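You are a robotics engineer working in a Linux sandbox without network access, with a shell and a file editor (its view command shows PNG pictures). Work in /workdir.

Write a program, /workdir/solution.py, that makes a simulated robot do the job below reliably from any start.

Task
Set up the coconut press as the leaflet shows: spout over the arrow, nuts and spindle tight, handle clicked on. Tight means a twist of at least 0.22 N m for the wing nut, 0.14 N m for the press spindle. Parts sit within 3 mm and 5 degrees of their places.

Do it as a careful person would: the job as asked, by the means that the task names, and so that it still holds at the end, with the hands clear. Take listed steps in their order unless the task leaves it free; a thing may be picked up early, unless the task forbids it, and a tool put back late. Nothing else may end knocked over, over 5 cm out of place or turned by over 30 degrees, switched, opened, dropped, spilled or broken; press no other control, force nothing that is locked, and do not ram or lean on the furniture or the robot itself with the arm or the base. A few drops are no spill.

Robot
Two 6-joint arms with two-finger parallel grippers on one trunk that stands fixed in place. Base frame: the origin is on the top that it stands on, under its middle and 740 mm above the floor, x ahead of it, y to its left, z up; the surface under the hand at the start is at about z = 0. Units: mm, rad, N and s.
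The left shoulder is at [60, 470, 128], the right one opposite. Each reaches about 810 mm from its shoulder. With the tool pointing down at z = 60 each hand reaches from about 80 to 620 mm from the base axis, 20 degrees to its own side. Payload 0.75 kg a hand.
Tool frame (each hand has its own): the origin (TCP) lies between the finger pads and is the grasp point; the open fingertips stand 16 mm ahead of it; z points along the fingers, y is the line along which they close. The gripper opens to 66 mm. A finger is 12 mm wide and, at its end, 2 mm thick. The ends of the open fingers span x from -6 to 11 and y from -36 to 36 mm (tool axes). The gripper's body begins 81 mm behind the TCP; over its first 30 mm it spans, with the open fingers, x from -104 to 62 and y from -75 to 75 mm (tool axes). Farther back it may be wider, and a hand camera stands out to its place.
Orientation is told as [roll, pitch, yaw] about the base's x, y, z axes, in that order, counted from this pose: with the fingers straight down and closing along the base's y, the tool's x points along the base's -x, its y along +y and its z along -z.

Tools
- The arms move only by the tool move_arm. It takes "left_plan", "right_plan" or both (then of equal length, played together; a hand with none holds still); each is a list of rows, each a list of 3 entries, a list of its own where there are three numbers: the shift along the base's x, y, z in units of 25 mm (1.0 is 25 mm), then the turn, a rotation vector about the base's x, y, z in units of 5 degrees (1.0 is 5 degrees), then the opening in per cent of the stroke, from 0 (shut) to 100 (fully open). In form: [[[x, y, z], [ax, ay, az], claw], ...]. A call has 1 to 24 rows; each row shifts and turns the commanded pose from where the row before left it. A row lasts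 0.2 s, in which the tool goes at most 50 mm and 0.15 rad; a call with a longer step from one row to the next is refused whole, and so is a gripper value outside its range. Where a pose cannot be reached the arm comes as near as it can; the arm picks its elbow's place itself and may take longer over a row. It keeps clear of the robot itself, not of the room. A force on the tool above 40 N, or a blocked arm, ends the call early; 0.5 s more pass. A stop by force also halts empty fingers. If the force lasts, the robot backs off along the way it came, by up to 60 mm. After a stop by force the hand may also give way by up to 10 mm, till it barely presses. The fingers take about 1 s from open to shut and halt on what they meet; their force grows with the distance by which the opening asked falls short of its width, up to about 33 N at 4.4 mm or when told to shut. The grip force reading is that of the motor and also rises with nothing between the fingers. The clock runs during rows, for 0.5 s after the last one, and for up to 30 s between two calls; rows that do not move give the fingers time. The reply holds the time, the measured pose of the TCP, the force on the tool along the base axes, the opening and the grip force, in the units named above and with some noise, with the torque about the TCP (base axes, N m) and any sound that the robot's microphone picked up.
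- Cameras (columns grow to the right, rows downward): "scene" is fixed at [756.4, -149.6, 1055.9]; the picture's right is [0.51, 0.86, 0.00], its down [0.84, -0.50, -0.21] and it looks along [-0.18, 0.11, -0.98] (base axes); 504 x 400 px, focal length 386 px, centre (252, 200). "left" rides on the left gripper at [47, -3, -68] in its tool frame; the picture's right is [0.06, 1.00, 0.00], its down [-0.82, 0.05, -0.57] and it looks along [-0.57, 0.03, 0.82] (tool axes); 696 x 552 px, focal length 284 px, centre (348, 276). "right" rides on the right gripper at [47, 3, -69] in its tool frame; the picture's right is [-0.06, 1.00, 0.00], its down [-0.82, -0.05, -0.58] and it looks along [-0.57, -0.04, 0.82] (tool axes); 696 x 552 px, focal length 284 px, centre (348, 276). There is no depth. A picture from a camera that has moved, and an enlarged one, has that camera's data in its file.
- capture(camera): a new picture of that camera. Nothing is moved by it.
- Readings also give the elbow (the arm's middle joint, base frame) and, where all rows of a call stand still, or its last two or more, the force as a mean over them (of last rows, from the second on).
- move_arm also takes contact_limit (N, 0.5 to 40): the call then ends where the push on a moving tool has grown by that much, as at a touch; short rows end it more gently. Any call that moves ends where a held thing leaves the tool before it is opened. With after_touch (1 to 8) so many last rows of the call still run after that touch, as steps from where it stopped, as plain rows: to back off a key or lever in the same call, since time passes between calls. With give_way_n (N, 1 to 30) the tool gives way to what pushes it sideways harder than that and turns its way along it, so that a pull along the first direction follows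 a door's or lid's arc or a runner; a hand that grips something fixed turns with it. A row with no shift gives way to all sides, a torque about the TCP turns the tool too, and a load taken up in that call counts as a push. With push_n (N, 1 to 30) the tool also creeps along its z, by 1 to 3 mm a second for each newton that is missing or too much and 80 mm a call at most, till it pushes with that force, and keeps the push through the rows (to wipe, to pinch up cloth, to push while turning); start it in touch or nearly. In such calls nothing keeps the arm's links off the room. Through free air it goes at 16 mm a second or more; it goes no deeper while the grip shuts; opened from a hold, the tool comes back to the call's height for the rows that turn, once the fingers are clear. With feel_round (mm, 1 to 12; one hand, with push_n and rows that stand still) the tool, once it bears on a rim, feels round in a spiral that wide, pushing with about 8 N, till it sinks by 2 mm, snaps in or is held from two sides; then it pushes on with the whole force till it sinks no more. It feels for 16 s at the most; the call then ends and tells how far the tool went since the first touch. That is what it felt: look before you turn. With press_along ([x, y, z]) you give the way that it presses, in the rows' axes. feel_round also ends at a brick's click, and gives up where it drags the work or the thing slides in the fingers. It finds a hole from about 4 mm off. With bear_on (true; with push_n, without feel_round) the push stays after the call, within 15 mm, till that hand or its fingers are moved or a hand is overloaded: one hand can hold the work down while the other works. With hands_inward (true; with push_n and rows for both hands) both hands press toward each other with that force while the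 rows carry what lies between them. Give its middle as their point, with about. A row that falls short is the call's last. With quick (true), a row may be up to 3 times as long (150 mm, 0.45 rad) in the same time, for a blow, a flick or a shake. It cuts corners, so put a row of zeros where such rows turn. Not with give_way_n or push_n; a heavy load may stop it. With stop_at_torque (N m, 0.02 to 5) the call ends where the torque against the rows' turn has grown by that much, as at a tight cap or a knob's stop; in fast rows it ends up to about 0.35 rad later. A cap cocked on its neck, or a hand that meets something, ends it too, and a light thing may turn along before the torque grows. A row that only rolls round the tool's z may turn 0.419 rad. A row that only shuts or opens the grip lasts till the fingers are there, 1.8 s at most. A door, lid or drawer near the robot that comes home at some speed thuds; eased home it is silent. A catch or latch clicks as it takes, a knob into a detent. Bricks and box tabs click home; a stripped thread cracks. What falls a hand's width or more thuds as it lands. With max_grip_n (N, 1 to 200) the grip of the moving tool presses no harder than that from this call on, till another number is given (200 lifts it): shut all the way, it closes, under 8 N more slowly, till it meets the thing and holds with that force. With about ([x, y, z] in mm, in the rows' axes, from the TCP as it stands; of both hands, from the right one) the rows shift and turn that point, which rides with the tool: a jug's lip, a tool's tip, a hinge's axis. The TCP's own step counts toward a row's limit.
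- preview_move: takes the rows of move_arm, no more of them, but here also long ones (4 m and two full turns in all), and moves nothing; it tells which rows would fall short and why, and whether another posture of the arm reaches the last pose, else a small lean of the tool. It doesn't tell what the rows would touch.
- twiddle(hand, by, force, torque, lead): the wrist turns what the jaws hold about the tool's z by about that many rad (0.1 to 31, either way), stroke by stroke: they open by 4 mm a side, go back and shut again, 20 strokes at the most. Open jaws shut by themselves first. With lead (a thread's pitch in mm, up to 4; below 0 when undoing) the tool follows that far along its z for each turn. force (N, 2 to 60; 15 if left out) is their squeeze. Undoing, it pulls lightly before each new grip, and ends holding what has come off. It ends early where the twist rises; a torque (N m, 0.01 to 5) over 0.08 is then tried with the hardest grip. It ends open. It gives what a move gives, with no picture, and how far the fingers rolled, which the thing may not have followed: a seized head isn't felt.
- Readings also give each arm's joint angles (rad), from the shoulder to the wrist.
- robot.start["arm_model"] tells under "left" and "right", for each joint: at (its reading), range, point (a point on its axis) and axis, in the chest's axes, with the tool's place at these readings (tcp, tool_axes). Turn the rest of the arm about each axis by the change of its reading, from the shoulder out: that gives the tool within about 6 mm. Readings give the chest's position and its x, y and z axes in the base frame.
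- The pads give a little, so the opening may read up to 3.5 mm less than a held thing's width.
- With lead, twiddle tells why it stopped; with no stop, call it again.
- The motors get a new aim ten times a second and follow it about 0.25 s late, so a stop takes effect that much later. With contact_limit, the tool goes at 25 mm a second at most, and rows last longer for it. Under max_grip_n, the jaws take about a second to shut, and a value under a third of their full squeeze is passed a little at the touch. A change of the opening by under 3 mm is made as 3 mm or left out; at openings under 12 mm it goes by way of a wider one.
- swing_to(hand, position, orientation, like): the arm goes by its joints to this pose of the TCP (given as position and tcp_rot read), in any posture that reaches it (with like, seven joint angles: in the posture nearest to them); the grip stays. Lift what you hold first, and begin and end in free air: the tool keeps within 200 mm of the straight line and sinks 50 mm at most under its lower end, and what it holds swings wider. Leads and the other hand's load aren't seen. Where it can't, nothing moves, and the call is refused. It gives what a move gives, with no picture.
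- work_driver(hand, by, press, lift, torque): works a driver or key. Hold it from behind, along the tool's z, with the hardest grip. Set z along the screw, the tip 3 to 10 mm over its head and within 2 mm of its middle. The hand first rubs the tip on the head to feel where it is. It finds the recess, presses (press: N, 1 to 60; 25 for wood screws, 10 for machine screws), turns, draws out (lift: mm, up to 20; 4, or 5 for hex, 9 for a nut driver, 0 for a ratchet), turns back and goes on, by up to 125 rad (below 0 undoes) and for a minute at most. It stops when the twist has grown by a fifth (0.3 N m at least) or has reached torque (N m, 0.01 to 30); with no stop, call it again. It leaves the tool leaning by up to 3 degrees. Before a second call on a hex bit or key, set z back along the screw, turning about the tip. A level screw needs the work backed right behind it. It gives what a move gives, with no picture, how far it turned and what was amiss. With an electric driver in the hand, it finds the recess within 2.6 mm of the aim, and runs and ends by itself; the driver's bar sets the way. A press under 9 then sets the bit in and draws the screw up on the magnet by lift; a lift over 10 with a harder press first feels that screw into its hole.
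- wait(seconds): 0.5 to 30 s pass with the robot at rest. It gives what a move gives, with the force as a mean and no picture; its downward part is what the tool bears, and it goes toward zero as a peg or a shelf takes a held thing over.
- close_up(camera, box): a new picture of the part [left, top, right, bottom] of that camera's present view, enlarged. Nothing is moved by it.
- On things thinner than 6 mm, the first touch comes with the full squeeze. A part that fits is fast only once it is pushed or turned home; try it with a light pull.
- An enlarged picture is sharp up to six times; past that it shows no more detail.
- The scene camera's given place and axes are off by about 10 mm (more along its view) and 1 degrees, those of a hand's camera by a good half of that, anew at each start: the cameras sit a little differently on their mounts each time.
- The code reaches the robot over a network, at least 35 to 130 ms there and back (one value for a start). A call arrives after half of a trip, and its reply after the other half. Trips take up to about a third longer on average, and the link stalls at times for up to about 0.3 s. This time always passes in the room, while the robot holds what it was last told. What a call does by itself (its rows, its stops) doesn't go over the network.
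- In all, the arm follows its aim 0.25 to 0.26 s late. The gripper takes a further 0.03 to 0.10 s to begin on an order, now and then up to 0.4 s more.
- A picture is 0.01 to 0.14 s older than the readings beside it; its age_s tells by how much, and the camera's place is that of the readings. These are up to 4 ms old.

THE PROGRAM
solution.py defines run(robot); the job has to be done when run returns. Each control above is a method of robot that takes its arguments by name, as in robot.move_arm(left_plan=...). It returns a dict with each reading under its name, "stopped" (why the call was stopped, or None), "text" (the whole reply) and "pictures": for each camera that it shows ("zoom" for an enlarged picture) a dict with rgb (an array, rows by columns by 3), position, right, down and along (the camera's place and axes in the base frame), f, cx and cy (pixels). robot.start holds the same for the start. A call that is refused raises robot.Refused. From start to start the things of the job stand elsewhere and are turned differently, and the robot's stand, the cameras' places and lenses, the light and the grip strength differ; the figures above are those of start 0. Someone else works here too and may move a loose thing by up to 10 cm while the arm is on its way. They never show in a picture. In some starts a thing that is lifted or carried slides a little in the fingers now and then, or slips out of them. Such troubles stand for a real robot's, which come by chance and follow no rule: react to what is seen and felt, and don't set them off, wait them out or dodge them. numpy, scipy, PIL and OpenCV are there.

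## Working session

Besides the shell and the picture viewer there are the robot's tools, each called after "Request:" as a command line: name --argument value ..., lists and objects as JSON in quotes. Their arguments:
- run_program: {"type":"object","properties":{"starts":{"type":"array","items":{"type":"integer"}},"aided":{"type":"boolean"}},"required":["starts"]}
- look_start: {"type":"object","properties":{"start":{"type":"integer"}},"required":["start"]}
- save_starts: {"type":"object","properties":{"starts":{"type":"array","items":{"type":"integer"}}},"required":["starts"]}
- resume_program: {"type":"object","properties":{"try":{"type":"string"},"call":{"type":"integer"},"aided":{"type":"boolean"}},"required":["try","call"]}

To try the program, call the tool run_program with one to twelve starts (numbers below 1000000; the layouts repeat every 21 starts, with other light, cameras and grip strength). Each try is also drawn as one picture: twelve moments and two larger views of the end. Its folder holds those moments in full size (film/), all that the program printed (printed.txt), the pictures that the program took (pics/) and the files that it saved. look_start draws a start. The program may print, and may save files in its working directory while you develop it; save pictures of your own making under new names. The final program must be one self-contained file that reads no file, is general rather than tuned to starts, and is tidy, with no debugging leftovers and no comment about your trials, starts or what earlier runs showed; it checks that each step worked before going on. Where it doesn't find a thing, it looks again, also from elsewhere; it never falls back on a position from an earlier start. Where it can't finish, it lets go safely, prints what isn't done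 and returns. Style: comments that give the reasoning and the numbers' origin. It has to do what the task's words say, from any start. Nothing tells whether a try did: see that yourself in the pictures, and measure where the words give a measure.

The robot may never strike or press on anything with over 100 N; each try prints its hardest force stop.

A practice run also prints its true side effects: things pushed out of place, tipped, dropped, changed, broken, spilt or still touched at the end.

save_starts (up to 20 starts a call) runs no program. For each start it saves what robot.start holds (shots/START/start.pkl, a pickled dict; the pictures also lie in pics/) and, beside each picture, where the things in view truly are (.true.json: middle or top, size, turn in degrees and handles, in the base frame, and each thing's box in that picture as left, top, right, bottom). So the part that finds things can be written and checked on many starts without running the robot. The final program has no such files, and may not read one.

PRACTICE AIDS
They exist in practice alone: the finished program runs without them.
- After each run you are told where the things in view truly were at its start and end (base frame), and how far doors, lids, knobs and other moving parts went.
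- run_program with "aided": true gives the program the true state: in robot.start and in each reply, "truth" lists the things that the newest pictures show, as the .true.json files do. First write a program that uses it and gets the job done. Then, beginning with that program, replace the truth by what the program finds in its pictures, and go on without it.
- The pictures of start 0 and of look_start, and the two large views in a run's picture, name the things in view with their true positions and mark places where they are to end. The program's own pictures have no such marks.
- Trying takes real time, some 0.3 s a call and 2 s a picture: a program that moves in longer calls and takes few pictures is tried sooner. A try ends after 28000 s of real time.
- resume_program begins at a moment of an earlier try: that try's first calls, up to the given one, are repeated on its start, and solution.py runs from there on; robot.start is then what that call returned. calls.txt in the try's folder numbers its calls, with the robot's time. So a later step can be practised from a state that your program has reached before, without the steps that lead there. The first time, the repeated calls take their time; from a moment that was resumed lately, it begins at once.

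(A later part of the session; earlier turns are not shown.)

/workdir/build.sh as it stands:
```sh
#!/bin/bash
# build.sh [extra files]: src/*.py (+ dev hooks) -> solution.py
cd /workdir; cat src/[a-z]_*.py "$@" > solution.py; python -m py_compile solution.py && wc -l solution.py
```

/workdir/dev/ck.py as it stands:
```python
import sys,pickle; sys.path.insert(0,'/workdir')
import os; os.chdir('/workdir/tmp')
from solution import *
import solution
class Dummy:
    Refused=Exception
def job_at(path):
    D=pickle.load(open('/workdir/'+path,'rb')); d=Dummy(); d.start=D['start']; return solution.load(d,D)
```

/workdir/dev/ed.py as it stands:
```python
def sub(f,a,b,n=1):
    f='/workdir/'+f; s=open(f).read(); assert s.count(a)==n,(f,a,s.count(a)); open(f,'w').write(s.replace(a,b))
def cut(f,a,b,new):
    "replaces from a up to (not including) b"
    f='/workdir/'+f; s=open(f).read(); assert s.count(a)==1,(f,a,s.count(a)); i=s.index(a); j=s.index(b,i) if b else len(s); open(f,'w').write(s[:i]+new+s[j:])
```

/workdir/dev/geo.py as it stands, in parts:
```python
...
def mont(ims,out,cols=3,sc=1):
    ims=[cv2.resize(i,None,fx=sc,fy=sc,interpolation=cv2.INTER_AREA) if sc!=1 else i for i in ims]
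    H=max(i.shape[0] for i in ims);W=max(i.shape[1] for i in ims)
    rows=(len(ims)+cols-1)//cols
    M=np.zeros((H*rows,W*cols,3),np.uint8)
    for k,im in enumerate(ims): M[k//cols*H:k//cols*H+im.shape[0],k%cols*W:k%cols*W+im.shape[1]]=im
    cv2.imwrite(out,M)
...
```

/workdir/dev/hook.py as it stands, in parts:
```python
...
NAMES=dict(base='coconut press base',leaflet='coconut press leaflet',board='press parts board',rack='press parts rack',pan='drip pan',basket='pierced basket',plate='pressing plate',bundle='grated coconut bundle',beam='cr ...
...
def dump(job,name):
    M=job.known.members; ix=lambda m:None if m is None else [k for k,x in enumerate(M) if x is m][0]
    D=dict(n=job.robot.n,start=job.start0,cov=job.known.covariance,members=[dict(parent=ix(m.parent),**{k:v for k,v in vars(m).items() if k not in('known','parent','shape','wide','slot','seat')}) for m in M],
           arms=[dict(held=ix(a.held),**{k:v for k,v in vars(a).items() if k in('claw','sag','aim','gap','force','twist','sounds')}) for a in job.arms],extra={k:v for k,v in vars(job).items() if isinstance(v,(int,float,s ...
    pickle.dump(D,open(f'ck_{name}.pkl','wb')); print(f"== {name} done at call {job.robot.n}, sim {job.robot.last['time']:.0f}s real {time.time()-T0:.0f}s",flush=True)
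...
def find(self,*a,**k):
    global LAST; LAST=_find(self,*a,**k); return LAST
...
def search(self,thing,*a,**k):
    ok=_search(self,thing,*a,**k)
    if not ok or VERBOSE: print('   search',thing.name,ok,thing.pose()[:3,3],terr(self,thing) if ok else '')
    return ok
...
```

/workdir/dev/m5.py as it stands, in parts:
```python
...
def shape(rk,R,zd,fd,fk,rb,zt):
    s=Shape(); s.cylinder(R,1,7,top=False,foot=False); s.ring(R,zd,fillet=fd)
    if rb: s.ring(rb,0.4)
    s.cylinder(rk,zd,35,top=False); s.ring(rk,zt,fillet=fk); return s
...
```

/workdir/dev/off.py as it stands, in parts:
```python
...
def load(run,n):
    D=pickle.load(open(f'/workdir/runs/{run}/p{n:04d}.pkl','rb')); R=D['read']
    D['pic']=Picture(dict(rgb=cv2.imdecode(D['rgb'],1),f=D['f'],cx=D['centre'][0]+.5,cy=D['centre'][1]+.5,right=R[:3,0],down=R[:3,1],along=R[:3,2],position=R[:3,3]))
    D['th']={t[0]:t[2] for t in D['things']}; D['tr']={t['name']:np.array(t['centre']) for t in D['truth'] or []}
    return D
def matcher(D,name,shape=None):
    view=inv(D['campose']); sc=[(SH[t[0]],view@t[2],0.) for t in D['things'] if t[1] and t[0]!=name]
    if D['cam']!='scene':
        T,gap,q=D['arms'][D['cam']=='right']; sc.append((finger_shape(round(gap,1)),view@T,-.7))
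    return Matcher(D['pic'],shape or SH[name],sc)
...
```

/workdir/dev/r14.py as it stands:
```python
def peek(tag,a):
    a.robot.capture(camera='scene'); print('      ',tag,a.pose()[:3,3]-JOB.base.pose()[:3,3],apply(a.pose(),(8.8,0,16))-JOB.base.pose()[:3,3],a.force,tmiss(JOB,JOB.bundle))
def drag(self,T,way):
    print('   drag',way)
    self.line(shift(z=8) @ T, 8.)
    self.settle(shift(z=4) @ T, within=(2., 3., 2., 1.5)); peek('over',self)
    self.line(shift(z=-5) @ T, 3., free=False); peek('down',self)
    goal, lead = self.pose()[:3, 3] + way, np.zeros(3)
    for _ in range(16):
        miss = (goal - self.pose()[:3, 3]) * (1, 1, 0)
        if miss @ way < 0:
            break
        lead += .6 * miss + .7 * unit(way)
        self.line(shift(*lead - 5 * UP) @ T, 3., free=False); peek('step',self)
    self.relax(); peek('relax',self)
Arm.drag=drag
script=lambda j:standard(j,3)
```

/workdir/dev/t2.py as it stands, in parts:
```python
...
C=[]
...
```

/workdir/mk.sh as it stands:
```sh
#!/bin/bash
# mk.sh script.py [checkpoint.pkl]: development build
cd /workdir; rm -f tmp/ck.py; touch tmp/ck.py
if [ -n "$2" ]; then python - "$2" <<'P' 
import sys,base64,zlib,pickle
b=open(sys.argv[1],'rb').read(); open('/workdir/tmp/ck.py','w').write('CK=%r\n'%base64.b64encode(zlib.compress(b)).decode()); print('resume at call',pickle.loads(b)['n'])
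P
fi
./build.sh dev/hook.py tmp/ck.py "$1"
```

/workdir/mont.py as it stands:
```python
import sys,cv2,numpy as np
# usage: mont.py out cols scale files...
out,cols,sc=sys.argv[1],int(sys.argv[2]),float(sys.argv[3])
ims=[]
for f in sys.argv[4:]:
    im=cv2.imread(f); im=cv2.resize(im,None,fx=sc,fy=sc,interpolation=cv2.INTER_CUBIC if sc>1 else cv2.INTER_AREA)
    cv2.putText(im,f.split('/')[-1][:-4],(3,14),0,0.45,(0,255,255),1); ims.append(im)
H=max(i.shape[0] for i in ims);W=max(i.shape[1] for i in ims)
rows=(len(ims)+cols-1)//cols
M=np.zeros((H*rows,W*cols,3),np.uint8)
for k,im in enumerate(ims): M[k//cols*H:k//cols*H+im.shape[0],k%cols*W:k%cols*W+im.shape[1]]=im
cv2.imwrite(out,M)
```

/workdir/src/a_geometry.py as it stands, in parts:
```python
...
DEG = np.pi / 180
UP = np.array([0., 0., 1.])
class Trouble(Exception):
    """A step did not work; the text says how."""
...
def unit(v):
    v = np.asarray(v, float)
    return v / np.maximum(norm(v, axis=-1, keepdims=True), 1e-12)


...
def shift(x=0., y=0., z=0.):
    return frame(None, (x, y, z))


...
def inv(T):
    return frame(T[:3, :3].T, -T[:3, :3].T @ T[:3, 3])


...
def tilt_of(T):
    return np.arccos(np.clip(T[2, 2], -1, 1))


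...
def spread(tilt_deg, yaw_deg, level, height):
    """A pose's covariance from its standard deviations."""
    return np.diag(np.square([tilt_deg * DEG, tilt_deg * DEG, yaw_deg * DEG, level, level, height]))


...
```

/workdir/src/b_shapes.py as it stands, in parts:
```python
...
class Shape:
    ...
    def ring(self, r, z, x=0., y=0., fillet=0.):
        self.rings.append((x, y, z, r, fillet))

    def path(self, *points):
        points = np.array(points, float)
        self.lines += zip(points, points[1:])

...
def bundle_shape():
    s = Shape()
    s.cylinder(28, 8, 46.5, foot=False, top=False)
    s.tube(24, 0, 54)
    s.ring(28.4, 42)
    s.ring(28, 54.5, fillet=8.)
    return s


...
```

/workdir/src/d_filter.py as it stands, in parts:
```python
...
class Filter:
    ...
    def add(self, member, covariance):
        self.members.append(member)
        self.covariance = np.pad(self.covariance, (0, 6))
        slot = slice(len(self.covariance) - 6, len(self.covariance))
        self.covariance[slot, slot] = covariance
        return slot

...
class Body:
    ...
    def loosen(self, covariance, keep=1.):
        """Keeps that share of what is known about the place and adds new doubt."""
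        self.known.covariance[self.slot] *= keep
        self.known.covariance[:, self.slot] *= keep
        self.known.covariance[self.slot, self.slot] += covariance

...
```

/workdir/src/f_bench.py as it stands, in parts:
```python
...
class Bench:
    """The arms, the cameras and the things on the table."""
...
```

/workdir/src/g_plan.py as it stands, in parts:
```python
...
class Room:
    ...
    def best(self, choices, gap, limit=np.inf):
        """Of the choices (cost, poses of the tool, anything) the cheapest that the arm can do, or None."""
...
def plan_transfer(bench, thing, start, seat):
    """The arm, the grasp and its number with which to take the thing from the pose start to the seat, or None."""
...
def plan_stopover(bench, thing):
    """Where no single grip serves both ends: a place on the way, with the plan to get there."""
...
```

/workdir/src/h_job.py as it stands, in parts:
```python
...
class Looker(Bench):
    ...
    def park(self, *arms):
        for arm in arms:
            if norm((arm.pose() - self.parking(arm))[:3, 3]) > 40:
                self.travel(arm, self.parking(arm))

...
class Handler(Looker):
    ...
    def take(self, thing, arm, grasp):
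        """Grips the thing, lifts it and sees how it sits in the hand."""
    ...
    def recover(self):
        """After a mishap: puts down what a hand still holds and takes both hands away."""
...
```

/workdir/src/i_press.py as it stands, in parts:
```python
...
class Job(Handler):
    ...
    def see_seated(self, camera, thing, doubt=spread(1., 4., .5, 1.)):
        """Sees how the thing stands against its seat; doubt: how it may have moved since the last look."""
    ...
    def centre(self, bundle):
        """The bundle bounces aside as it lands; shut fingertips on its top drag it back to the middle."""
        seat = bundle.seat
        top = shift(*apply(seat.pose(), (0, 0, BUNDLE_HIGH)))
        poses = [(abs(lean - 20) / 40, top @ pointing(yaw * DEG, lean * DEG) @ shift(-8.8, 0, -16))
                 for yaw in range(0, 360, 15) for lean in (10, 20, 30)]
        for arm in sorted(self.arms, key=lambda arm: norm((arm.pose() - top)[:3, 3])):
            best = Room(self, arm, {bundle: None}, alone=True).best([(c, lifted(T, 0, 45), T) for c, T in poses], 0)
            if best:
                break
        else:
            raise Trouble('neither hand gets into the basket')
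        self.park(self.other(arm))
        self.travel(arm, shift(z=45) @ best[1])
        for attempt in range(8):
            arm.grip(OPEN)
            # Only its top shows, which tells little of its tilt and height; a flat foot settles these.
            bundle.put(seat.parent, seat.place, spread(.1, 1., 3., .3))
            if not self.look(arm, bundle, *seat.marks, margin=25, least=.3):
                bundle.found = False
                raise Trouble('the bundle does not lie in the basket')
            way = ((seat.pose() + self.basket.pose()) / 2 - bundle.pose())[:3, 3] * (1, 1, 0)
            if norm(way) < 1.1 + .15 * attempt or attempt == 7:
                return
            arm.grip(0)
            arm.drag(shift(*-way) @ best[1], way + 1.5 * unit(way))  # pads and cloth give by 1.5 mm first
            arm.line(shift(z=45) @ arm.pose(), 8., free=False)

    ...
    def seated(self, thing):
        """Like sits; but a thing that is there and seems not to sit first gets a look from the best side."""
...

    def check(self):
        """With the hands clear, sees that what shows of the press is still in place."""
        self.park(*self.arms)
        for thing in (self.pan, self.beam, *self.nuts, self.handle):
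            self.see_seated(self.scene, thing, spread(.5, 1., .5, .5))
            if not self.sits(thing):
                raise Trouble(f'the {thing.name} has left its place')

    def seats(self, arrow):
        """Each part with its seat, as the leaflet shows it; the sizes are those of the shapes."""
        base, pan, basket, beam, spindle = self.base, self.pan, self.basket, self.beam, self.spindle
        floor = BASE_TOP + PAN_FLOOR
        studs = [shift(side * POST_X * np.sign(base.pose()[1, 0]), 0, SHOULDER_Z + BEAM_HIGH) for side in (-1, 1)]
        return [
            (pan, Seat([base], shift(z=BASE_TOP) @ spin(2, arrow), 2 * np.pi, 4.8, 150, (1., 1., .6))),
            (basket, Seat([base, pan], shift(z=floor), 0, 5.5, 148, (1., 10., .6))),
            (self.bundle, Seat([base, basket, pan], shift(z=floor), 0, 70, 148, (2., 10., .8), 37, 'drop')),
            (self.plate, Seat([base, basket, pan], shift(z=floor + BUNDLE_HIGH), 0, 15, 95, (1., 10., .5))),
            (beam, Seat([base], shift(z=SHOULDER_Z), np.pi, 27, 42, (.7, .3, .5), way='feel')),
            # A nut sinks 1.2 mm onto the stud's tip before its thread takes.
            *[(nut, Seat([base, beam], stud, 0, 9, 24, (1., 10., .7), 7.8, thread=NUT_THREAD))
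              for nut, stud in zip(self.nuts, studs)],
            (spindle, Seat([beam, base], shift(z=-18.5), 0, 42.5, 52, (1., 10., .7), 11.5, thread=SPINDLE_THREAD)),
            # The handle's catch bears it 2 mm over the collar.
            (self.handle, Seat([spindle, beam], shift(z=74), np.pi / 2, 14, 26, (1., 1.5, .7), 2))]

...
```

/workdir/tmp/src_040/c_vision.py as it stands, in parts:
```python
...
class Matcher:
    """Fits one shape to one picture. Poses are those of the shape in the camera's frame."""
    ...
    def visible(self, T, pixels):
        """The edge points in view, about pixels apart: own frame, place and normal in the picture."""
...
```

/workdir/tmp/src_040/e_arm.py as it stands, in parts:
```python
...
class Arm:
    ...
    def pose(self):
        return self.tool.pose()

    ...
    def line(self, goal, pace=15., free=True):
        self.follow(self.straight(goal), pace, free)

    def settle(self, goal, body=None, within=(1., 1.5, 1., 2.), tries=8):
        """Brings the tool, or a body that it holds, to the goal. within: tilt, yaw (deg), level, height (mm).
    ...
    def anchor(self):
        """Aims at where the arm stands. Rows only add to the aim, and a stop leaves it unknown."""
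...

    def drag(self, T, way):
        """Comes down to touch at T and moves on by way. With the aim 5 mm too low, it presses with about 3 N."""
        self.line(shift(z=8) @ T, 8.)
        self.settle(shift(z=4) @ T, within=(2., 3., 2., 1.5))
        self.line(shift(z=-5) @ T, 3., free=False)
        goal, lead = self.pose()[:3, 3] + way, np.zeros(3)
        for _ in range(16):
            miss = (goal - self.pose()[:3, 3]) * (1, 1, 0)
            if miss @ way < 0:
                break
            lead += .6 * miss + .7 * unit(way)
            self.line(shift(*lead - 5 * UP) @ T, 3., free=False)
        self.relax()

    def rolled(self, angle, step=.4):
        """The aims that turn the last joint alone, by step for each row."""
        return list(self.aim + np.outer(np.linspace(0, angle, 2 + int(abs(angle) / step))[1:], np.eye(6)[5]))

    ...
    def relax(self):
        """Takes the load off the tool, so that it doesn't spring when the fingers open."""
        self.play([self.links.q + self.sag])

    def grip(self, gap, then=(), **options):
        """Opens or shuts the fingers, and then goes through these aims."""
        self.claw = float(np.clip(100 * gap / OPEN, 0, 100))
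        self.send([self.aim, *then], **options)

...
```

```bash
cd /workdir; cat > tmp/e.py <<'E'
import sys; sys.path.insert(0,'dev')
from ed import *
sub('src/e_arm.py',"""With the aim 5 mm too low, it presses with about 3 N.\"\"\"
        self.line(shift(z=8) @ T, 8.)
        self.settle(shift(z=4) @ T, within=(2., 3., 2., 1.5))""","""With the aim 5 mm too low, it presses with about 3 N.\"\"\"
        self.line(shift(z=16) @ T, 8.)
        for z in (16, 4):
            self.settle(shift(z=z) @ T, within=(2., 3., 2., 1.5))""")
sub('src/i_press.py',"@ shift(-8.8, 0, -16))","@ shift(-11, 0, -17.5))")
sub('src/i_press.py',"""            if norm(way) < 1.1 + .15 * attempt or attempt == 7:
                return
            arm.grip(0)
            arm.drag(shift(*-way) @ best[1], way + 1.5 * unit(way))  # pads and cloth give by 1.5 mm first
""","""            if norm(way) < .8 + .12 * attempt or attempt == 7:
                return
            arm.grip(0)
            # Dragged by its middle it would tip, so the fingers come down 11 mm behind that.
            arm.drag(shift(*-way - 11 * unit(way)) @ best[1], way + .5 * unit(way))
""")
sub('src/b_shapes.py',"s.ring(28, 54.5, fillet=8.)","s.ring(28, 53.9, fillet=8.)")
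cut('src/i_press.py',"    def check(self):","    def seats(self",'''    def check(self):
        """Sees that the spout and the handle, which a knock could still shift, are in place, and takes the hands clear."""
        for thing in (self.pan, self.handle):
            self.park(*self.arms)
            self.scene.loosen(spread(.1, .1, 2., 2.))  # the base may have crept since that camera saw it
            self.see_seated(self.scene, thing, spread(.5, 1., .5, .5))
            if not self.seated(thing):
                raise Trouble(f'the {thing.name} has left its place')
        self.park(*self.arms)

''')
sub('dev/r14.py',"""    self.line(shift(z=8) @ T, 8.)
    self.settle""","""    self.line(shift(z=16) @ T, 8.); self.settle(shift(z=16) @ T, within=(2., 3., 2., 1.5))
    self.settle""")
E
python tmp/e.py; ./mk.sh dev/r14.py runs/043_start27/ck_2basket.pkl
```

```text
resume at call 182
2226 solution.py
```

Request:
resume_program --try "043_start27" --call 182 --aided true

```text
start 27: the program ran to its end; ended at 445 s after 128 calls; force stops 0; side effects: none; picture: runs/045_start27/film.png
truly, at the start (base frame, mm): coconut press base middle [509.0, 63.0, 80.0], turned 87.0 degrees; drip pan middle [613.0, -209.0, 23.0], turned 16.0 degrees; pierced basket middle [399.0, -360.0, 42.0], turned -67.0 degrees; grated coconut bundle middle [445.0, -175.0, 38.0], turned 90.0 degrees; pressing plate middle [612.0, -352.0, 28.0], turned 146.0 degrees; cross beam middle [659.0, 319.0, 41.0], turned 90.0 degrees; wing nut middle [579.0, 254.0, 40.0], turned 90.0 degrees; wing nut middle [579.0, 329.0, 40.0], turned 90.0 degrees; press spindle middle [498.0, 398.0, 49.0], turned 90.0 degrees; red press handle middle [479.0, 288.0, 37.0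], turned 90.0 degrees; coconut press leaflet middle [192.0, 21.0, 133.0], turned 89.0 degrees; press parts board middle [530.0, -235.0, 5.0], turned 90.0 degrees
truly, at the end (base frame, mm): coconut press base middle [366.0, 26.0, 80.0], turned 89.0 degrees; drip pan middle [381.0, 27.0, 31.0], turned 89.0 degrees; pierced basket middle [367.0, 26.0, 57.0], turned 37.0 degrees; grated coconut bundle middle [367.0, 28.0, 50.0], turned 74.0 degrees; pressing plate middle [612.0, -352.0, 28.0], turned 146.0 degrees; cross beam middle [659.0, 319.0, 41.0], turned 90.0 degrees; wing nut middle [579.0, 254.0, 40.0], turned 90.0 degrees; wing nut middle [579.0, 329.0, 40.0], turned 90.0 degrees; press spindle middle [498.0, 398.0, 49.0], turned 90.0 degrees; red press handle middle [479.0, 288.0, 37.0], turned 90.0 degrees; coconut press leaflet middle [192.0, 21.0, 133.0], turned 89.0 degrees; press parts board middle [530.0, -235.0, 5.0], turned 90.0 degrees; press parts rack middle [559.0, 339.0, 15.0], turned 90.0 degrees
```

```bash
cd /workdir; grep -v '^\s*$' runs/045_start27/printed.txt | cut -c1-170 | awk '/drag|centred/,/== 3/'
```

```text
   drag [-3.5  3.  -0. ]
       over [ 13.7  -7.2 101.2] [12.2 -9.7 83.2] [ 2.4  3.6 -0.2]  TRUE rel [ 3. -2. 50.] yaw -15.0 tilt 0
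       down [16.7 -4.4 98.3] [15.5 -6.6 80.2] [ 1.7  1.  10.2]  TRUE rel [ 5. -1. 51.] yaw -15.0 tilt 4
       step [16.1 -4.6 98.1] [14.9 -6.8 80. ] [ 0.7 -1.2  8.8]  TRUE rel [ 5. -1. 50.] yaw -15.0 tilt 3
       step [14.8 -4.5 98.3] [13.5 -6.8 80.3] [-0.8 -2.9  5.4]  TRUE rel [ 4.  0. 50.] yaw -15.0 tilt 2
       step [13.3 -2.2 97.5] [12.  -4.4 79.5] [-1.6 -7.   3.3]  TRUE rel [ 3.  1. 50.] yaw -15.0 tilt 0
       step [13.2 -2.2 97.4] [11.9 -4.4 79.4] [-1.5 -5.6  3.1]  TRUE rel [ 3.  1. 50.] yaw -15.0 tilt 0
       step [12.8 -0.5 97.5] [11.5 -2.8 79.4] [-1.7 -5.8  1.8]  TRUE rel [ 3.  2. 50.] yaw -14.0 tilt 0
       relax [12.5 -0.5 97.5] [11.2 -2.8 79.5] [-1.5 -2.4 -1.1]  TRUE rel [ 3.  2. 50.] yaw -14.0 tilt 0
   [239] right sees bundle 0.60 n98 moved [ 0. -0.  0.] [ 0.7 -2.5  0.9] err [ 4.6  0.7 -0.5] yaw 0.0 tilt 0.0/0
   drag [-2.5 -1.2 -0. ]
       over [ 15.5  10.1 101.9] [14.3  7.7 83.8] [0.7 1.6 0.8]  TRUE rel [ 3.  2. 50.] yaw -14.0 tilt 0
       down [17.  11.3 97.7] [15.8  9.2 79.6] [2.2 1.5 8.7]  TRUE rel [ 4.  4. 51.] yaw -14.0 tilt 4
       step [14.8  8.6 97.4] [13.6  6.4 79.4] [4.6 5.3 3.1]  TRUE rel [ 3.  2. 50.] yaw -14.0 tilt 0
       relax [15.3  9.3 97.6] [14.1  7.2 79.6] [3.6 4.3 1.8]  TRUE rel [ 3.  2. 50.] yaw -14.0 tilt 1
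   [253] right sees bundle 0.63 n130 moved [ 0.1 -0.1  0. ] [ 0.3 -1.5  1.3] err [ 4.8  0.4 -0.4] yaw 0.0 tilt 0.0/0
   drag [-1.7 -0.9 -0. ]
       over [ 12.2  10.5 100.3] [10.8  8.2 82.3] [1.4 3.5 1.5]  TRUE rel [ 2.  2. 50.] yaw -15.0 tilt 0
       down [13.3 11.  97.1] [12.   8.7 79.1] [-2.5 -1.6  4.1]  TRUE rel [ 2.  2. 50.] yaw -15.0 tilt 1
       step [12.9 10.6 97.1] [11.6  8.4 79. ] [1.4 2.7 2.8]  TRUE rel [ 2.  2. 50.] yaw -15.0 tilt 0
       step [11.9  9.5 97.4] [10.8  7.3 79.3] [4.8 6.2 3.2]  TRUE rel [ 2.  1. 50.] yaw -15.0 tilt 0
       step [11.3  8.1 97.3] [10.1  5.9 79.2] [-0.4 -1.2  4.4]  TRUE rel [ 1.  0. 50.] yaw -15.0 tilt 0
       relax [11.3  8.  97.4] [10.1  5.8 79.3] [1.4 1.8 2.4]  TRUE rel [ 1. -1. 50.] yaw -15.0 tilt 0
   [271] right sees bundle 0.65 n90 moved [ 0.  -0.1  0. ] [-2.5 -0.3  0.9] err [ 5.7  1.1 -0.5] yaw 0.0 tilt 0.0/0
   drag [ 0.   2.2 -0. ]
       over [  2.3  -9.3 102. ] [  1.1 -11.5  83.9] [2.3 2.3 1.1]  TRUE rel [ 0. -1. 50.] yaw -15.0 tilt 0
       down [ 2.3 -8.2 97.6] [  1.  -10.4  79.5] [-1.8 -2.1  4.4]  TRUE rel [ 0. -1. 50.] yaw -15.0 tilt 0
       step [ 2.2 -8.3 97.4] [  0.9 -10.5  79.3] [-3.2 -5.1  4.7]  TRUE rel [ 0. -1. 50.] yaw -15.0 tilt 0
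       step [ 2.9 -7.3 97.3] [ 1.6 -9.6 79.2] [-3.1 -6.1  5.3]  TRUE rel [ 1.  0. 50.] yaw -15.0 tilt 0
       step [ 3.4 -6.4 97.4] [ 2.1 -8.7 79.3] [-3.  -6.3  5.3]  TRUE rel [ 1.  1. 50.] yaw -15.0 tilt 0
       step [ 3.5 -6.1 97.4] [ 2.2 -8.4 79.4] [-3.8 -6.3  6.2]  TRUE rel [ 1.  1. 50.] yaw -15.0 tilt 0
       step [ 3.6 -4.7 97.4] [ 2.3 -6.9 79.4] [-2.3 -6.2  6.3]  TRUE rel [ 2.  2. 50.] yaw -15.0 tilt 0
       relax [ 3.9 -3.9 97.6] [ 2.7 -6.1 79.5] [2.  3.3 4.5]  TRUE rel [ 2.  3. 50.] yaw -15.0 tilt 0
   [293] right sees bundle 0.66 n61 moved [ 0. -0. -0.] [ 1.5 -1.6  1. ] err [ 4.8  0.3 -0.5] yaw 0.0 tilt 0.0/0
   drag [-1.8 -2.4 -0. ]
       over [ 11.   14.4 101.5] [ 9.6 12.1 83.5] [-1.2 -2.3 -1.1]  TRUE rel [ 2.  3. 50.] yaw -15.0 tilt 0
       down [12.1 16.6 97.8] [10.8 14.5 79.7] [0.7 1.1 4.4]  TRUE rel [ 2.  4. 50.] yaw -15.0 tilt 2
       step [10.3 13.9 97.4] [ 9.  11.6 79.3] [4.4 6.6 0.8]  TRUE rel [ 1.  2. 50.] yaw -15.0 tilt 0
       relax [10.1 13.6 97.4] [ 8.8 11.3 79.3] [-1.1 -0.6  0.2]  TRUE rel [ 1.  2. 50.] yaw -15.0 tilt 0
   [310] right sees bundle 0.62 n147 moved [ 0.1 -0.1  0. ] [ 0.6 -1.2  1.1] err [ 5.5  0.7 -0.4] yaw 0.0 tilt 0.0/0
   centred tilt 0.0 yaw 0.0 off 1.0 h 0.1 xy [ 0.5 -0.9]  TRUE rel [ 1.  2. 50.] yaw -15.0 tilt 0
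== 3bundle done at call 310, sim 445s real 170s
```

```bash
cd /workdir; cat > tmp/e.py <<'E'
import sys; sys.path.insert(0,'dev')
from ed import *
cut('src/e_arm.py',"    def drag(self","    def rolled(",'''    def drag(self, T, way):
        """Comes down to touch at T and moves on by way. With the aim 4 mm too low, it presses with about 3 N."""
        self.line(shift(z=16) @ T, 8.)
        for z in (16, 5, 1.5):
            self.settle(shift(z=z) @ T, within=(2., 3., 2., 1.))
        start, lead = self.pose(), (T[2, 3] - 4 - self.pose()[2, 3]) * UP
        for _ in range(16):
            self.line(shift(*lead) @ start, 3., free=False)
            miss = (way + (start - self.pose())[:3, 3]) * (1, 1, 0)
            if miss @ unit(way) < .4:
                break
            lead += .6 * miss + .5 * unit(way)
        self.relax()

''')
sub('src/i_press.py',"@ best[1], way + .5 * unit(way))","@ best[1], way)")
E
python tmp/e.py; echo 'script=lambda j:standard(j,3)' > dev/r15.py; ./mk.sh dev/r15.py runs/043_start27/ck_2basket.pkl
```

```text
resume at call 182
2209 solution.py
```

Request:
resume_program --try "043_start27" --call 182 --aided true

```text
start 27: the program ran to its end; ended at 405 s after 77 calls; force stops 0; side effects: none; picture: runs/046_start27/film.png
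truly, at the start (base frame, mm): coconut press base middle [509.0, 63.0, 80.0], turned 87.0 degrees; drip pan middle [613.0, -209.0, 23.0], turned 16.0 degrees; pierced basket middle [399.0, -360.0, 42.0], turned -67.0 degrees; grated coconut bundle middle [445.0, -175.0, 38.0], turned 90.0 degrees; pressing plate middle [612.0, -352.0, 28.0], turned 146.0 degrees; cross beam middle [659.0, 319.0, 41.0], turned 90.0 degrees; wing nut middle [579.0, 254.0, 40.0], turned 90.0 degrees; wing nut middle [579.0, 329.0, 40.0], turned 90.0 degrees; press spindle middle [498.0, 398.0, 49.0], turned 90.0 degrees; red press handle middle [479.0, 288.0, 37.0], turned 90.0 degrees; coconut press leaflet middle [192.0, 21.0, 133.0], turned 89.0 degrees; press parts board middle [530.0, -235.0, 5.0], turned 90.0 degrees
truly, at the end (base frame, mm): coconut press base middle [366.0, 26.0, 80.0], turned 89.0 degrees; drip pan middle [381.0, 27.0, 31.0], turned 89.0 degrees; pierced basket middle [366.0, 26.0, 57.0], turned 37.0 degrees; grated coconut bundle middle [366.0, 26.0, 50.0], turned 70.0 degrees; pressing plate middle [612.0, -352.0, 28.0], turned 146.0 degrees; cross beam middle [659.0, 319.0, 41.0], turned 90.0 degrees; wing nut middle [579.0, 254.0, 40.0], turned 90.0 degrees; wing nut middle [579.0, 329.0, 40.0], turned 90.0 degrees; press spindle middle [498.0, 398.0, 49.0], turned 90.0 degrees; red press handle middle [479.0, 288.0, 37.0], turned 90.0 degrees; coconut press leaflet middle [192.0, 21.0, 133.0], turned 89.0 degrees; press parts board middle [530.0, -235.0, 5.0], turned 90.0 degrees; press parts rack middle [559.0, 339.0, 15.0], turned 90.0 degrees
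```

```bash
cd /workdir; grep -v '^\s*$' runs/046_start27/printed.txt | cut -c1-170 | awk '/drag|centred/,/== 3/'; awk '($1>=628 && $1<=634)||($1>=841 && $1<=847)' runs/043_start27/trace.txt; grep -l "held thing left the tool; the commanded pose is now the measured one\.$" runs/*/printed.txt
```

```text
   drag [-0.1  3. ] TRUE rel [ 0. -3. 50.] yaw -19.0 tilt 0
   [238] right sees bundle 0.63 n46 moved [ 0. -0. -0.] [-1.5 -1.2  0.8] err [ 5.4  1.9 -0.5] yaw 0.0 tilt 0.0/0
   drag [-1.2  0.8] TRUE rel [ 1. -1. 50.] yaw -19.0 tilt 0
   [259] right sees bundle 0.57 n62 moved [ 0. -0.  0.] [-1.3  0.5  1.5] err [ 5.1  1.2 -0.4] yaw 0.0 tilt 0.0/0
   centred tilt 0.0 yaw 0.0 off 0.6 h 0.2 xy [-0.6  0.1]  TRUE rel [ 0.  0. 50.] yaw -19.0 tilt 0
== 3bundle done at call 259, sim 405s real 113s
628 left rows 1 p [488.6 402.8 100.6] f [ 1.3  0.1 -2.1] tq [-0.04, -0.05, 0.0] gap 46.7 0.0
630 left rows 3 p [497.  401.8  77.1] f [-1.7 -0.5  0.6] tq [0.03, 0.03, 0.01] gap 46.7 0.0
631 left rows 1 p [498.2 401.7  77.4] f [-1.1  0.   1.5] tq [0.02, 0.07, 0.06] gap 31.0 33.4
632 left rows 8 p [497.8 401.4 114. ] f [ 1.1 -0.2 -2.2] tq [0.0, -0.07, 0.04] gap 0.0 25.7
841 left rows 1 p [480.8 291.   53.6] f [ 4.9 -0.5 -1. ] tq [0.03, -0.01, -0.07] gap 40.5 0.1
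842 left rows 1 p [480.8 291.1  53.8] f [ 3.7 -1.4  0.5] tq [0.0, 0.02, -0.03] gap 22.8 32.9
843 left rows 4 p [476.9 292.5  71. ] f [ 0.1  0.2 -2.7] tq [-0.01, -0.04, -0.02] gap 22.8 32.4
845 left rows 12 p [473.2 292.6 150.9] f [ 0.4 -1.2 -1.8] tq [-0.04, -0.02, -0.05] gap 0.0 23.1
runs/033_start0/printed.txt
runs/033_start3/printed.txt
runs/033_start5/printed.txt
runs/040_start12/printed.txt
runs/043_start27/printed.txt
```

```bash
cd /workdir; cat > dev/r16.py <<'E'
def truth_of(j,t):
    j.robot.capture(camera='scene')
    return [(x['centre'],x['yaw'],x['tilt']) for x in j.robot.truth if x['name']==NAMES[t.name]]
def script(j):
    for a in j.arms: a.anchor()
    rng=np.random.default_rng(1)
    for t in (j.pan,j.basket,j.bundle,j.plate,j.beam,j.handle,*j.nuts,j.spindle):
        for k in range(3 if t in (*j.nuts,j.spindle) else 2):
            try:
                plan=plan_transfer(j,t,t.pose(),t.seat) or plan_stopover(j,t)[1]
                arm=plan[0]; j.take(t,arm,plan[1]); h=rng.uniform(10,45)
                arm.line(shift(*rng.normal(0,3,2),h)@arm.pose())
                arm.grip(arm.gap+10); arm.grip(0); j.recover()
                print('DROPPED',t.name,round(h),truth_of(j,t))
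                j.find(t)
                if tilt_of(t.pose())>.5: break
            except Trouble as e:
                print('Mishap',e); j.recover(); break
    dump(j,'dropped')
E
./mk.sh dev/r16.py runs/043_start22/ck_0prep.pkl
```

```text
resume at call 86
2227 solution.py
```

Request:
resume_program --try "043_start22" --call 86 --aided true

```text
start 22: the program ran to its end; ended at 734 s after 421 calls; force stops 0; side effects: none; picture: runs/047_start22/film.png
truly, at the start (base frame, mm): coconut press base middle [530.0, 59.0, 80.0], turned 88.0 degrees; drip pan middle [599.0, -180.0, 23.0], turned 90.0 degrees; pierced basket middle [399.0, -335.0, 45.0], turned -38.0 degrees; grated coconut bundle middle [646.0, -292.0, 38.0], turned 78.0 degrees; pressing plate middle [527.0, -306.0, 28.0], turned 15.0 degrees; cross beam middle [656.0, 329.0, 41.0], turned 92.0 degrees; wing nut middle [578.0, 262.0, 40.0], turned 92.0 degrees; wing nut middle [576.0, 336.0, 40.0], turned 92.0 degrees; press spindle middle [493.0, 404.0, 49.0], turned 92.0 degrees; red press handle middle [477.0, 293.0, 37.0], turned 92.0 degrees; coconut press leaflet middle [178.0, 41.0, 133.0], turned 88.0 degrees; press parts board middle [530.0, -235.0, 5.0], turned 90.0 degrees; press parts rack middle [555.0, 346.0, 15.0], turned 92.0 degrees
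truly, at the end (base frame, mm): coconut press base middle [349.0, 27.0, 80.0], turned 88.0 degrees; drip pan middle [596.0, -180.0, 23.0], turned 97.0 degrees; pierced basket middle [380.0, -349.0, 42.0], turned -48.0 degrees; grated coconut bundle middle [613.0, -321.0, 38.0], turned 69.0 degrees; pressing plate middle [520.0, -306.0, 28.0], turned 13.0 degrees; cross beam middle [637.0, 338.0, 41.0], turned 93.0 degrees; wing nut middle [552.0, 243.0, 37.0], turned 141.0 degrees; wing nut middle [566.0, 330.0, 40.0], turned 53.0 degrees; press spindle middle [521.0, 381.0, 42.0], turned 62.0 degrees; red press handle middle [454.0, 299.0, 37.0], turned 98.0 degrees; press parts rack middle [555.0, 346.0, 15.0], turned 92.0 degrees; press parts board middle [530.0, -235.0, 5.0], turned 90.0 degrees
```

```bash
cd /workdir; grep -E "DROPPED|found|Mishap|take|==|Error" runs/047_start22/printed.txt | cut -c1-170
```

```text
[88] take pan right lean 10/0 at [ 583.5 -180.5   10. ]
DROPPED pan 28 [([599.0, -180.0, 23.0], 93.0, 0)]
   found [ 582.7 -181.4   10. ]  err [-1.8 -0.7 -0. ] yaw 0.1 tilt 0.0/0
[110] take pan right lean 10/0 at [ 582.7 -181.4   10. ]
DROPPED pan 43 [([596.0, -180.0, 23.0], 97.0, 0)]
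   found [ 580.3 -182.    10. ]  err [-1.3 -0.2 -0. ] yaw 0.2 tilt 0.0/0
[133] take basket right lean 20/0 at [ 397.5 -333.    10. ]
DROPPED basket 39 [([380.0, -340.0, 43.0], -39.0, 14)]
   found [ 384.7 -334.7    6. ]  err [-2.8  2.2 -2.9] yaw 0.0 tilt 13.3/14
[167] take basket right lean 35/0 at [ 384.7 -334.7    6. ]
DROPPED basket 11 [([380.0, -349.0, 42.0], -48.0, 12)]
   found [ 283.4 -482.    36. ]  err [ -96.8 -167.9   -9.3] yaw 0.0 tilt 95.5/12
[199] take bundle right lean 20/0 at [ 643.1 -290.8   10. ]
DROPPED bundle 22 [([636.0, -297.0, 38.0], 76.0, 0)]
   found [ 634.  -295.7   10. ]  err [-2.   1.3 -0.5] yaw 0.0 tilt 0.0/0
[223] take bundle right lean 20/0 at [ 634.  -295.7   10. ]
DROPPED bundle 26 [([613.0, -321.0, 38.0], 69.0, 0)]
   found [ 611.2 -320.3   10. ]  err [-1.8  0.7 -0.5] yaw 0.0 tilt 0.0/0
[245] take plate right lean 30/0 at [ 525. -305.   10.]
DROPPED plate 17 [([518.0, -308.0, 28.0], 14.0, 0)]
   found [ 515.8 -306.3   10. ]  err [-2.2  1.7  0. ] yaw 0.0 tilt 0.0/0
[266] take plate right lean 30/0 at [ 515.8 -306.3   10. ]
DROPPED plate 20 [([520.0, -306.0, 28.0], 13.0, 0)]
   found [ 517.8 -304.8   10. ]  err [-2.2  1.2  0. ] yaw 0.0 tilt 0.0/0
[290] take beam left lean 15/8 at [657.  326.5  29. ]
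DROPPED beam 44 [([643.0, 335.0, 41.0], 93.0, 0)]
   found [643.9 332.   29. ]  err [ 0.9 -3.  -0. ] yaw 0.1 tilt 0.0/0
[313] take beam left lean 30/0 at [643.9 332.   29. ]
DROPPED beam 20 [([637.0, 338.0, 41.0], 93.0, 0)]
   found [638.1 335.8  29. ]  err [ 1.1 -2.2 -0. ] yaw 0.2 tilt 0.0/0
[341] take handle left lean 0/0 at [479.  291.6  29. ]
DROPPED handle 14 [([464.0, 295.0, 37.0], 102.0, 0)]
   found [465.6 294.   29. ]  err [ 1.6 -1.   0. ] yaw -0.1 tilt 0.0/0
[365] take handle left lean 0/0 at [465.6 294.   29. ]
DROPPED handle 31 [([454.0, 299.0, 37.0], 98.0, 0)]
   found [456.  297.6  29. ]  err [ 2.  -1.4 -0. ] yaw -0.4 tilt 0.0/0
[387] take wing nut left lean 25/0 at [577.  334.5  29. ]
DROPPED wing nut 29 [([578.0, 262.0, 40.0], 92.0, 0), ([570.0, 335.0, 40.0], 92.0, 0)]
   found [571.2 333.3  29. ]  err [ 1.2 -1.7  0. ] yaw 0.5 tilt 0.0/0
[411] take wing nut left lean 25/0 at [571.2 333.3  29. ]
DROPPED wing nut 32 [([578.0, 262.0, 40.0], 92.0, 0), ([566.0, 334.0, 40.0], 93.0, 0)]
   found [567.2 331.9  29. ]  err [ 1.2 -2.1  0. ] yaw 0.3 tilt 0.0/0
[433] take wing nut left lean 25/0 at [567.2 331.9  29. ]
DROPPED wing nut 19 [([578.0, 262.0, 40.0], 92.0, 0), ([560.0, 333.0, 40.0], 95.0, 0)]
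   found [561.4 331.   29. ]  err [ 1.4 -2.   0. ] yaw -0.4 tilt 0.0/0
[455] take wing nut left lean 10/0 at [579.5 260.   29. ]
DROPPED wing nut 28 [([552.0, 243.0, 37.0], 141.0, 122), ([560.0, 333.0, 40.0], 95.0, 0)]
   found [409.7 214.3   8.9]  err [-132.5  -23.8  -28.1] yaw -24.7 tilt 90.0/122
[486] take spindle left lean 20/0 at [495.2 402.3   5. ]
DROPPED spindle 39 [([521.0, 381.0, 42.0], 62.0, 78)]
   found [489.2 406.3  35.1]  err [ 1.6 -2.2  1.2] yaw 27.3 tilt 79.3/78
== dropped done at call 507, sim 734s real 747s
```

```bash
cd /workdir; grep -v '^\s*$' runs/047_start22/printed.txt | cut -c1-170 | awk '/DROPPED basket 11/,/take bundle/'; grep -v '^\s*$' runs/047_start22/printed.txt | cut -c1-170 | awk '/DROPPED wing nut 28/,/take sp/'; sed -n 1,200p src/d_filter.py | sed -n '/^class Body/,/^class Linkage/p'; cat src/a_geometry.py | sed -n 1,40p
```

```text
DROPPED basket 11 [([380.0, -349.0, 42.0], -48.0, 12)]
[198] find basket
   found [ 283.4 -482.    36. ]  err [ -96.8 -167.9   -9.3] yaw 0.0 tilt 95.5/12
[199] take bundle right lean 20/0 at [ 643.1 -290.8   10. ]
DROPPED wing nut 28 [([552.0, 243.0, 37.0], 141.0, 122), ([560.0, 333.0, 40.0], 95.0, 0)]
[479] find wing nut
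   search wing nut False [576.7 254.8 103.9] 
   search wing nut False [576.7 254.8 103.9] 
   search wing nut False [576.7 254.8 103.9] 
   search wing nut False [576.7 254.8 103.9] 
   search wing nut False [576.7 254.8 103.9] 
   search wing nut False [576.7 254.8 103.9] 
   found [409.7 214.3   8.9]  err [-132.5  -23.8  -28.1] yaw -24.7 tilt 90.0/122
[486] take spindle left lean 20/0 at [495.2 402.3   5. ]
class Body:
    """A frame at an uncertain place in its parent's frame."""

    def __init__(self, known, parent, place, covariance):
        self.known, self.parent, self.place = known, parent, place
        self.slot = known.add(self, covariance)

    def pose(self):
        return self.parent.pose() @ self.place if self.parent else self.place

    def twists(self):
        return adjoint(self.pose())

    def nudge(self, x):
        self.place = self.place @ motion(x)

    def move(self, M):
        """Moves the body by M, given in its own frame."""
        change = np.eye(len(self.known.covariance))
        change[self.slot, self.slot] = adjoint(inv(M))
        self.known.covariance = change @ self.known.covariance @ change.T
        self.place = self.place @ M

    def loosen(self, covariance, keep=1.):
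        """Keeps that share of what is known about the place and adds new doubt."""
        self.known.covariance[self.slot] *= keep
        self.known.covariance[:, self.slot] *= keep
        self.known.covariance[self.slot, self.slot] += covariance

    def put(self, parent, place, covariance):
        self.parent, self.place = parent, place
        self.loosen(covariance, keep=0.)

    def hand_to(self, parent):
        """From now on the body moves with another parent."""
        change = np.eye(len(self.known.covariance))
        change[self.slot] = self.known.rates(self, parent)
        self.known.covariance = change @ self.known.covariance @ change.T
        self.parent, self.place = parent, inv(parent.pose()) @ self.pose() if parent else self.pose()


class Thing(Body):
    """period: the turn about its z after which it looks the same; 0 for a round thing.

    fallen: the turn about its x with which it lies on its side, if one hand can set it up again.
    """

    def __init__(self, known, name, shape, period, fallen=0.):
        super().__init__(known, None, np.eye(4), np.zeros((6, 6)))
        self.name, self.shape, self.period, self.fallen = name, shape, period, fallen
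        self.found, self.seat, self.grasps_tried = False, None, []

    def at_seat(self, point):
        return self.seat is not None and norm(self.seat.pose()[:2, 3] - point[:2]) < 15

    def skin(self):
        return apply(self.pose(), self.shape.skin)


class Linkage:
"""Sets up the coconut press: pan, basket, bundle, plate, beam, wing nuts, spindle, handle.

Every part is found by fitting its known edges to the pictures. One Kalman filter holds the
parts' poses together with the errors of the cameras and of the arms' readings, so each look
also calibrates the robot. Lengths are in mm; angles are in rad unless a name says deg.
"""
import functools
import itertools

import cv2
import numpy as np
from numpy.linalg import norm
from scipy.spatial import ConvexHull
from scipy.spatial.transform import Rotation

DEG = np.pi / 180
UP = np.array([0., 0., 1.])


class Trouble(Exception):
    """A step did not work; the text says how."""


# ---------------------------------------------------------------- geometry

def unit(v):
    v = np.asarray(v, float)
    return v / np.maximum(norm(v, axis=-1, keepdims=True), 1e-12)


def frame(R=None, p=(0, 0, 0)):
    T = np.eye(4)
    if R is not None:
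        T[:3, :3] = R
    T[:3, 3] = p
    return T


def shift(x=0., y=0., z=0.):
    return frame(None, (x, y, z))
```

```bash
cd /workdir; ls runs/047_start22/ | grep -E "p0(19|20|47|48|50)" | tr '\n' ' '; cd dev; python - <<'E'
from off import *
fs=[]
for n in (199,480,486,507):
    D=load('047_start22',n); f=f'../tmp/v{n}.png'; cv2.imwrite(f,D['pic'].rgb[:,:,::-1]); fs.append(f)
import os; os.system('python ../mont.py ../tmp/m.png 4 1 '+' '.join(fs))
E
cat ck.py
```

```text
p0199.pkl p0203.pkl p0208.pkl p0470.pkl p0480.pkl p0481.pkl p0482.pkl p0483.pkl p0484.pkl p0485.pkl p0486.pkl p0489.pkl p0507.pkl import sys,pickle; sys.path.insert(0,'/workdir')
import os; os.chdir('/workdir/tmp')
from solution import *
import solution
class Dummy:
    Refused=Exception
def job_at(path):
    D=pickle.load(open('/workdir/'+path,'rb')); d=Dummy(); d.start=D['start']; return solution.load(d,D)
```

View /workdir/tmp/m.png

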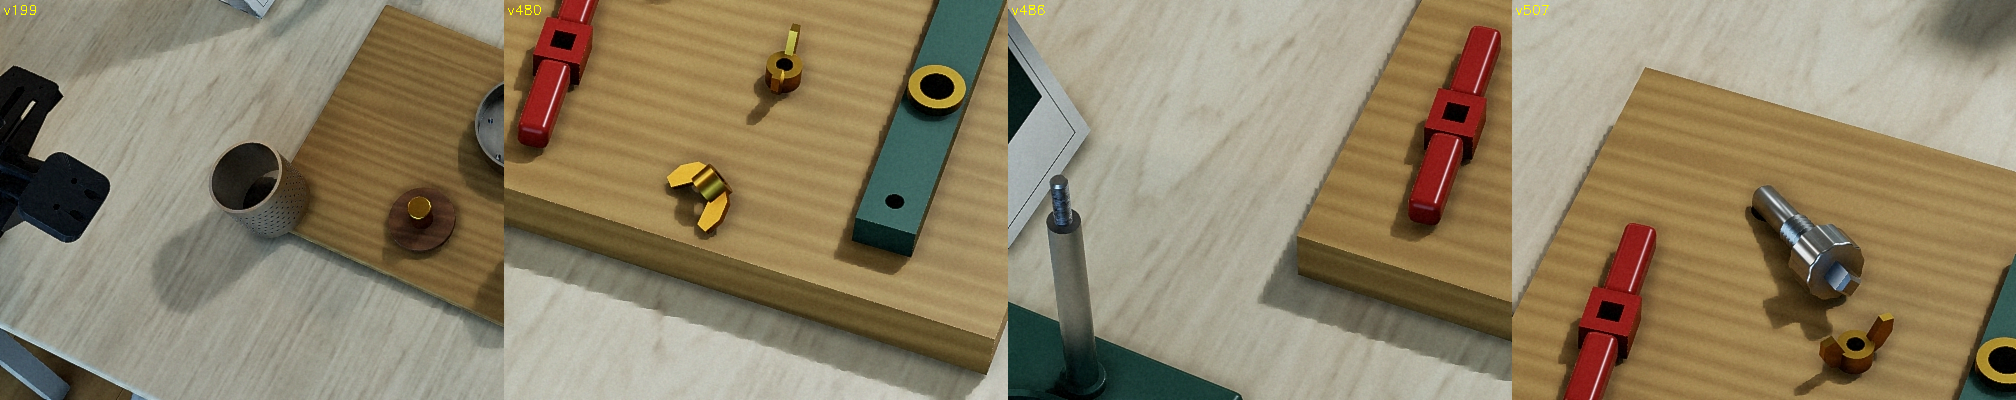

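```bash
cd /workdir/dev; cat > s4.py <<'E'
from off import *
import off, ck
def job_for(run,n,ckf='ck_0prep.pkl',ckrun=None):
    D=off.load(run,n); j=ck.job_at(f'runs/{ckrun or run}/{ckf}')
    for t,(name,found,T,_) in zip(j.things,D['things']): t.parent=None; t.place=T; t.found=found
    for a,(T,gap,q) in zip(j.arms,D['arms']): a.links.q=q; a.gap=gap
    cam=dict(scene=j.scene,left=j.left.camera,right=j.right.camera)[D['cam']]
    cam.place=D['campose'] if cam.parent is None else inv(cam.parent.pose())@D['campose']
    return D,j,cam
_c=Bench.candidates
def cand(self,camera,picture,thing,*a):
    r=_c(self,camera,picture,thing,*a)
    for f in sorted(r,key=lambda f:-f[0])[:3]:
        T=camera.pose()@f[1]; print('     ',f'{f[0]:.2f}',T[:3,3],f'tilt {tilt_of(T)/DEG:.0f} n',len(self.matcher(camera,picture,thing).visible(f[1],4)[0]),len(Matcher(picture,thing.shape).visible(f[1],4)[0]))
    return r
Bench.candidates=cand
if __name__=='__main__':
  for n,name in((199,'basket'),(480,'nut'),(486,'nut'),(507,'spindle')):
    D,j,cam=job_for('047_start22',n,'ck_dropped.pkl'); t=j.nuts[1] if name=='nut' else getattr(j,name)
    side=np.clip(8*t.shape.radius,150,400); C=D['campose']; d=C[:3,:3]@np.r_[(D['pic'].size/2-D['pic'].centre)/D['pic'].f,1]; mid=(C[:3,3]+d*(30-C[2,3])/d[2])[:2]
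    t0=time.time(); print(n,name); j.search(t,[(cam,D['pic'],tuple(np.add.outer(mid,(-side/2,side/2)).flat))],least=.5,fallen=True); print(t.found,t.pose()[:3,3],round(time.time()-t0,1))
E
OMP_NUM_THREADS=1 python s4.py
```

```text
199 basket
      0.59 [ 385.3 -343.9    5.4] tilt 12 n 169 171
      0.59 [ 381.4 -341.2   -0. ] tilt 11 n 151 170
      0.44 [ 575.9 -202.8    9.6] tilt 0 n 60 69
      0.62 [ 283.4 -482.    36.2] tilt 96 n 174 174
      0.62 [ 313.3 -482.1   35.7] tilt 96 n 176 176
      0.60 [ 293.7 -492.9   34. ] tilt 90 n 174 174
True [ 283.4 -482.    36. ] 2.4
480 nut
      0.27 [550.5 226.3  27.6] tilt 0 n 111 127
      0.23 [550.9 226.   30.9] tilt 0 n 130 130
      0.21 [556.8 244.1  29.3] tilt 0 n 130 130
      0.32 [561.1 245.6  37.5] tilt 90 n 125 128
      0.31 [566.5 242.8  30. ] tilt 90 n 80 110
      0.19 [549.1 305.1  39.5] tilt 90 n 106 109
   search wing nut False [576.7 254.8 103.9] 
False [576.7 254.8 103.9] 2.2
486 nut
      0.31 [297.2 188.7   0.8] tilt 0 n 35 134
      0.30 [297.6 188.   -0.6] tilt 0 n 51 131
      0.25 [300.2 188.4  -1.7] tilt 0 n 18 130
      0.53 [408.7 216.2   7.9] tilt 90 n 58 134
      0.27 [460.2 341.3  39.6] tilt 90 n 59 72
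      0.20 [463.2 240.7  38.4] tilt 90 n 105 116
True [409.2 215.2   8.9] 1.9
507 spindle
      0.26 [541.8 336.6   5. ] tilt 0 n 162 186
      0.24 [544.4 327.5   5.4] tilt 0 n 165 189
      0.13 [611.1 347.6   6.3] tilt 0 n 171 195
      0.46 [489.1 407.5  33.4] tilt 79 n 188 189
      0.35 [482.6 399.1  35.6] tilt 81 n 192 192
      0.27 [567.7 457.2  36. ] tilt 82 n 46 46
   search spindle False [493.9 407.6 110.2] 
False [493.9 407.6 110.2] 2.3
```

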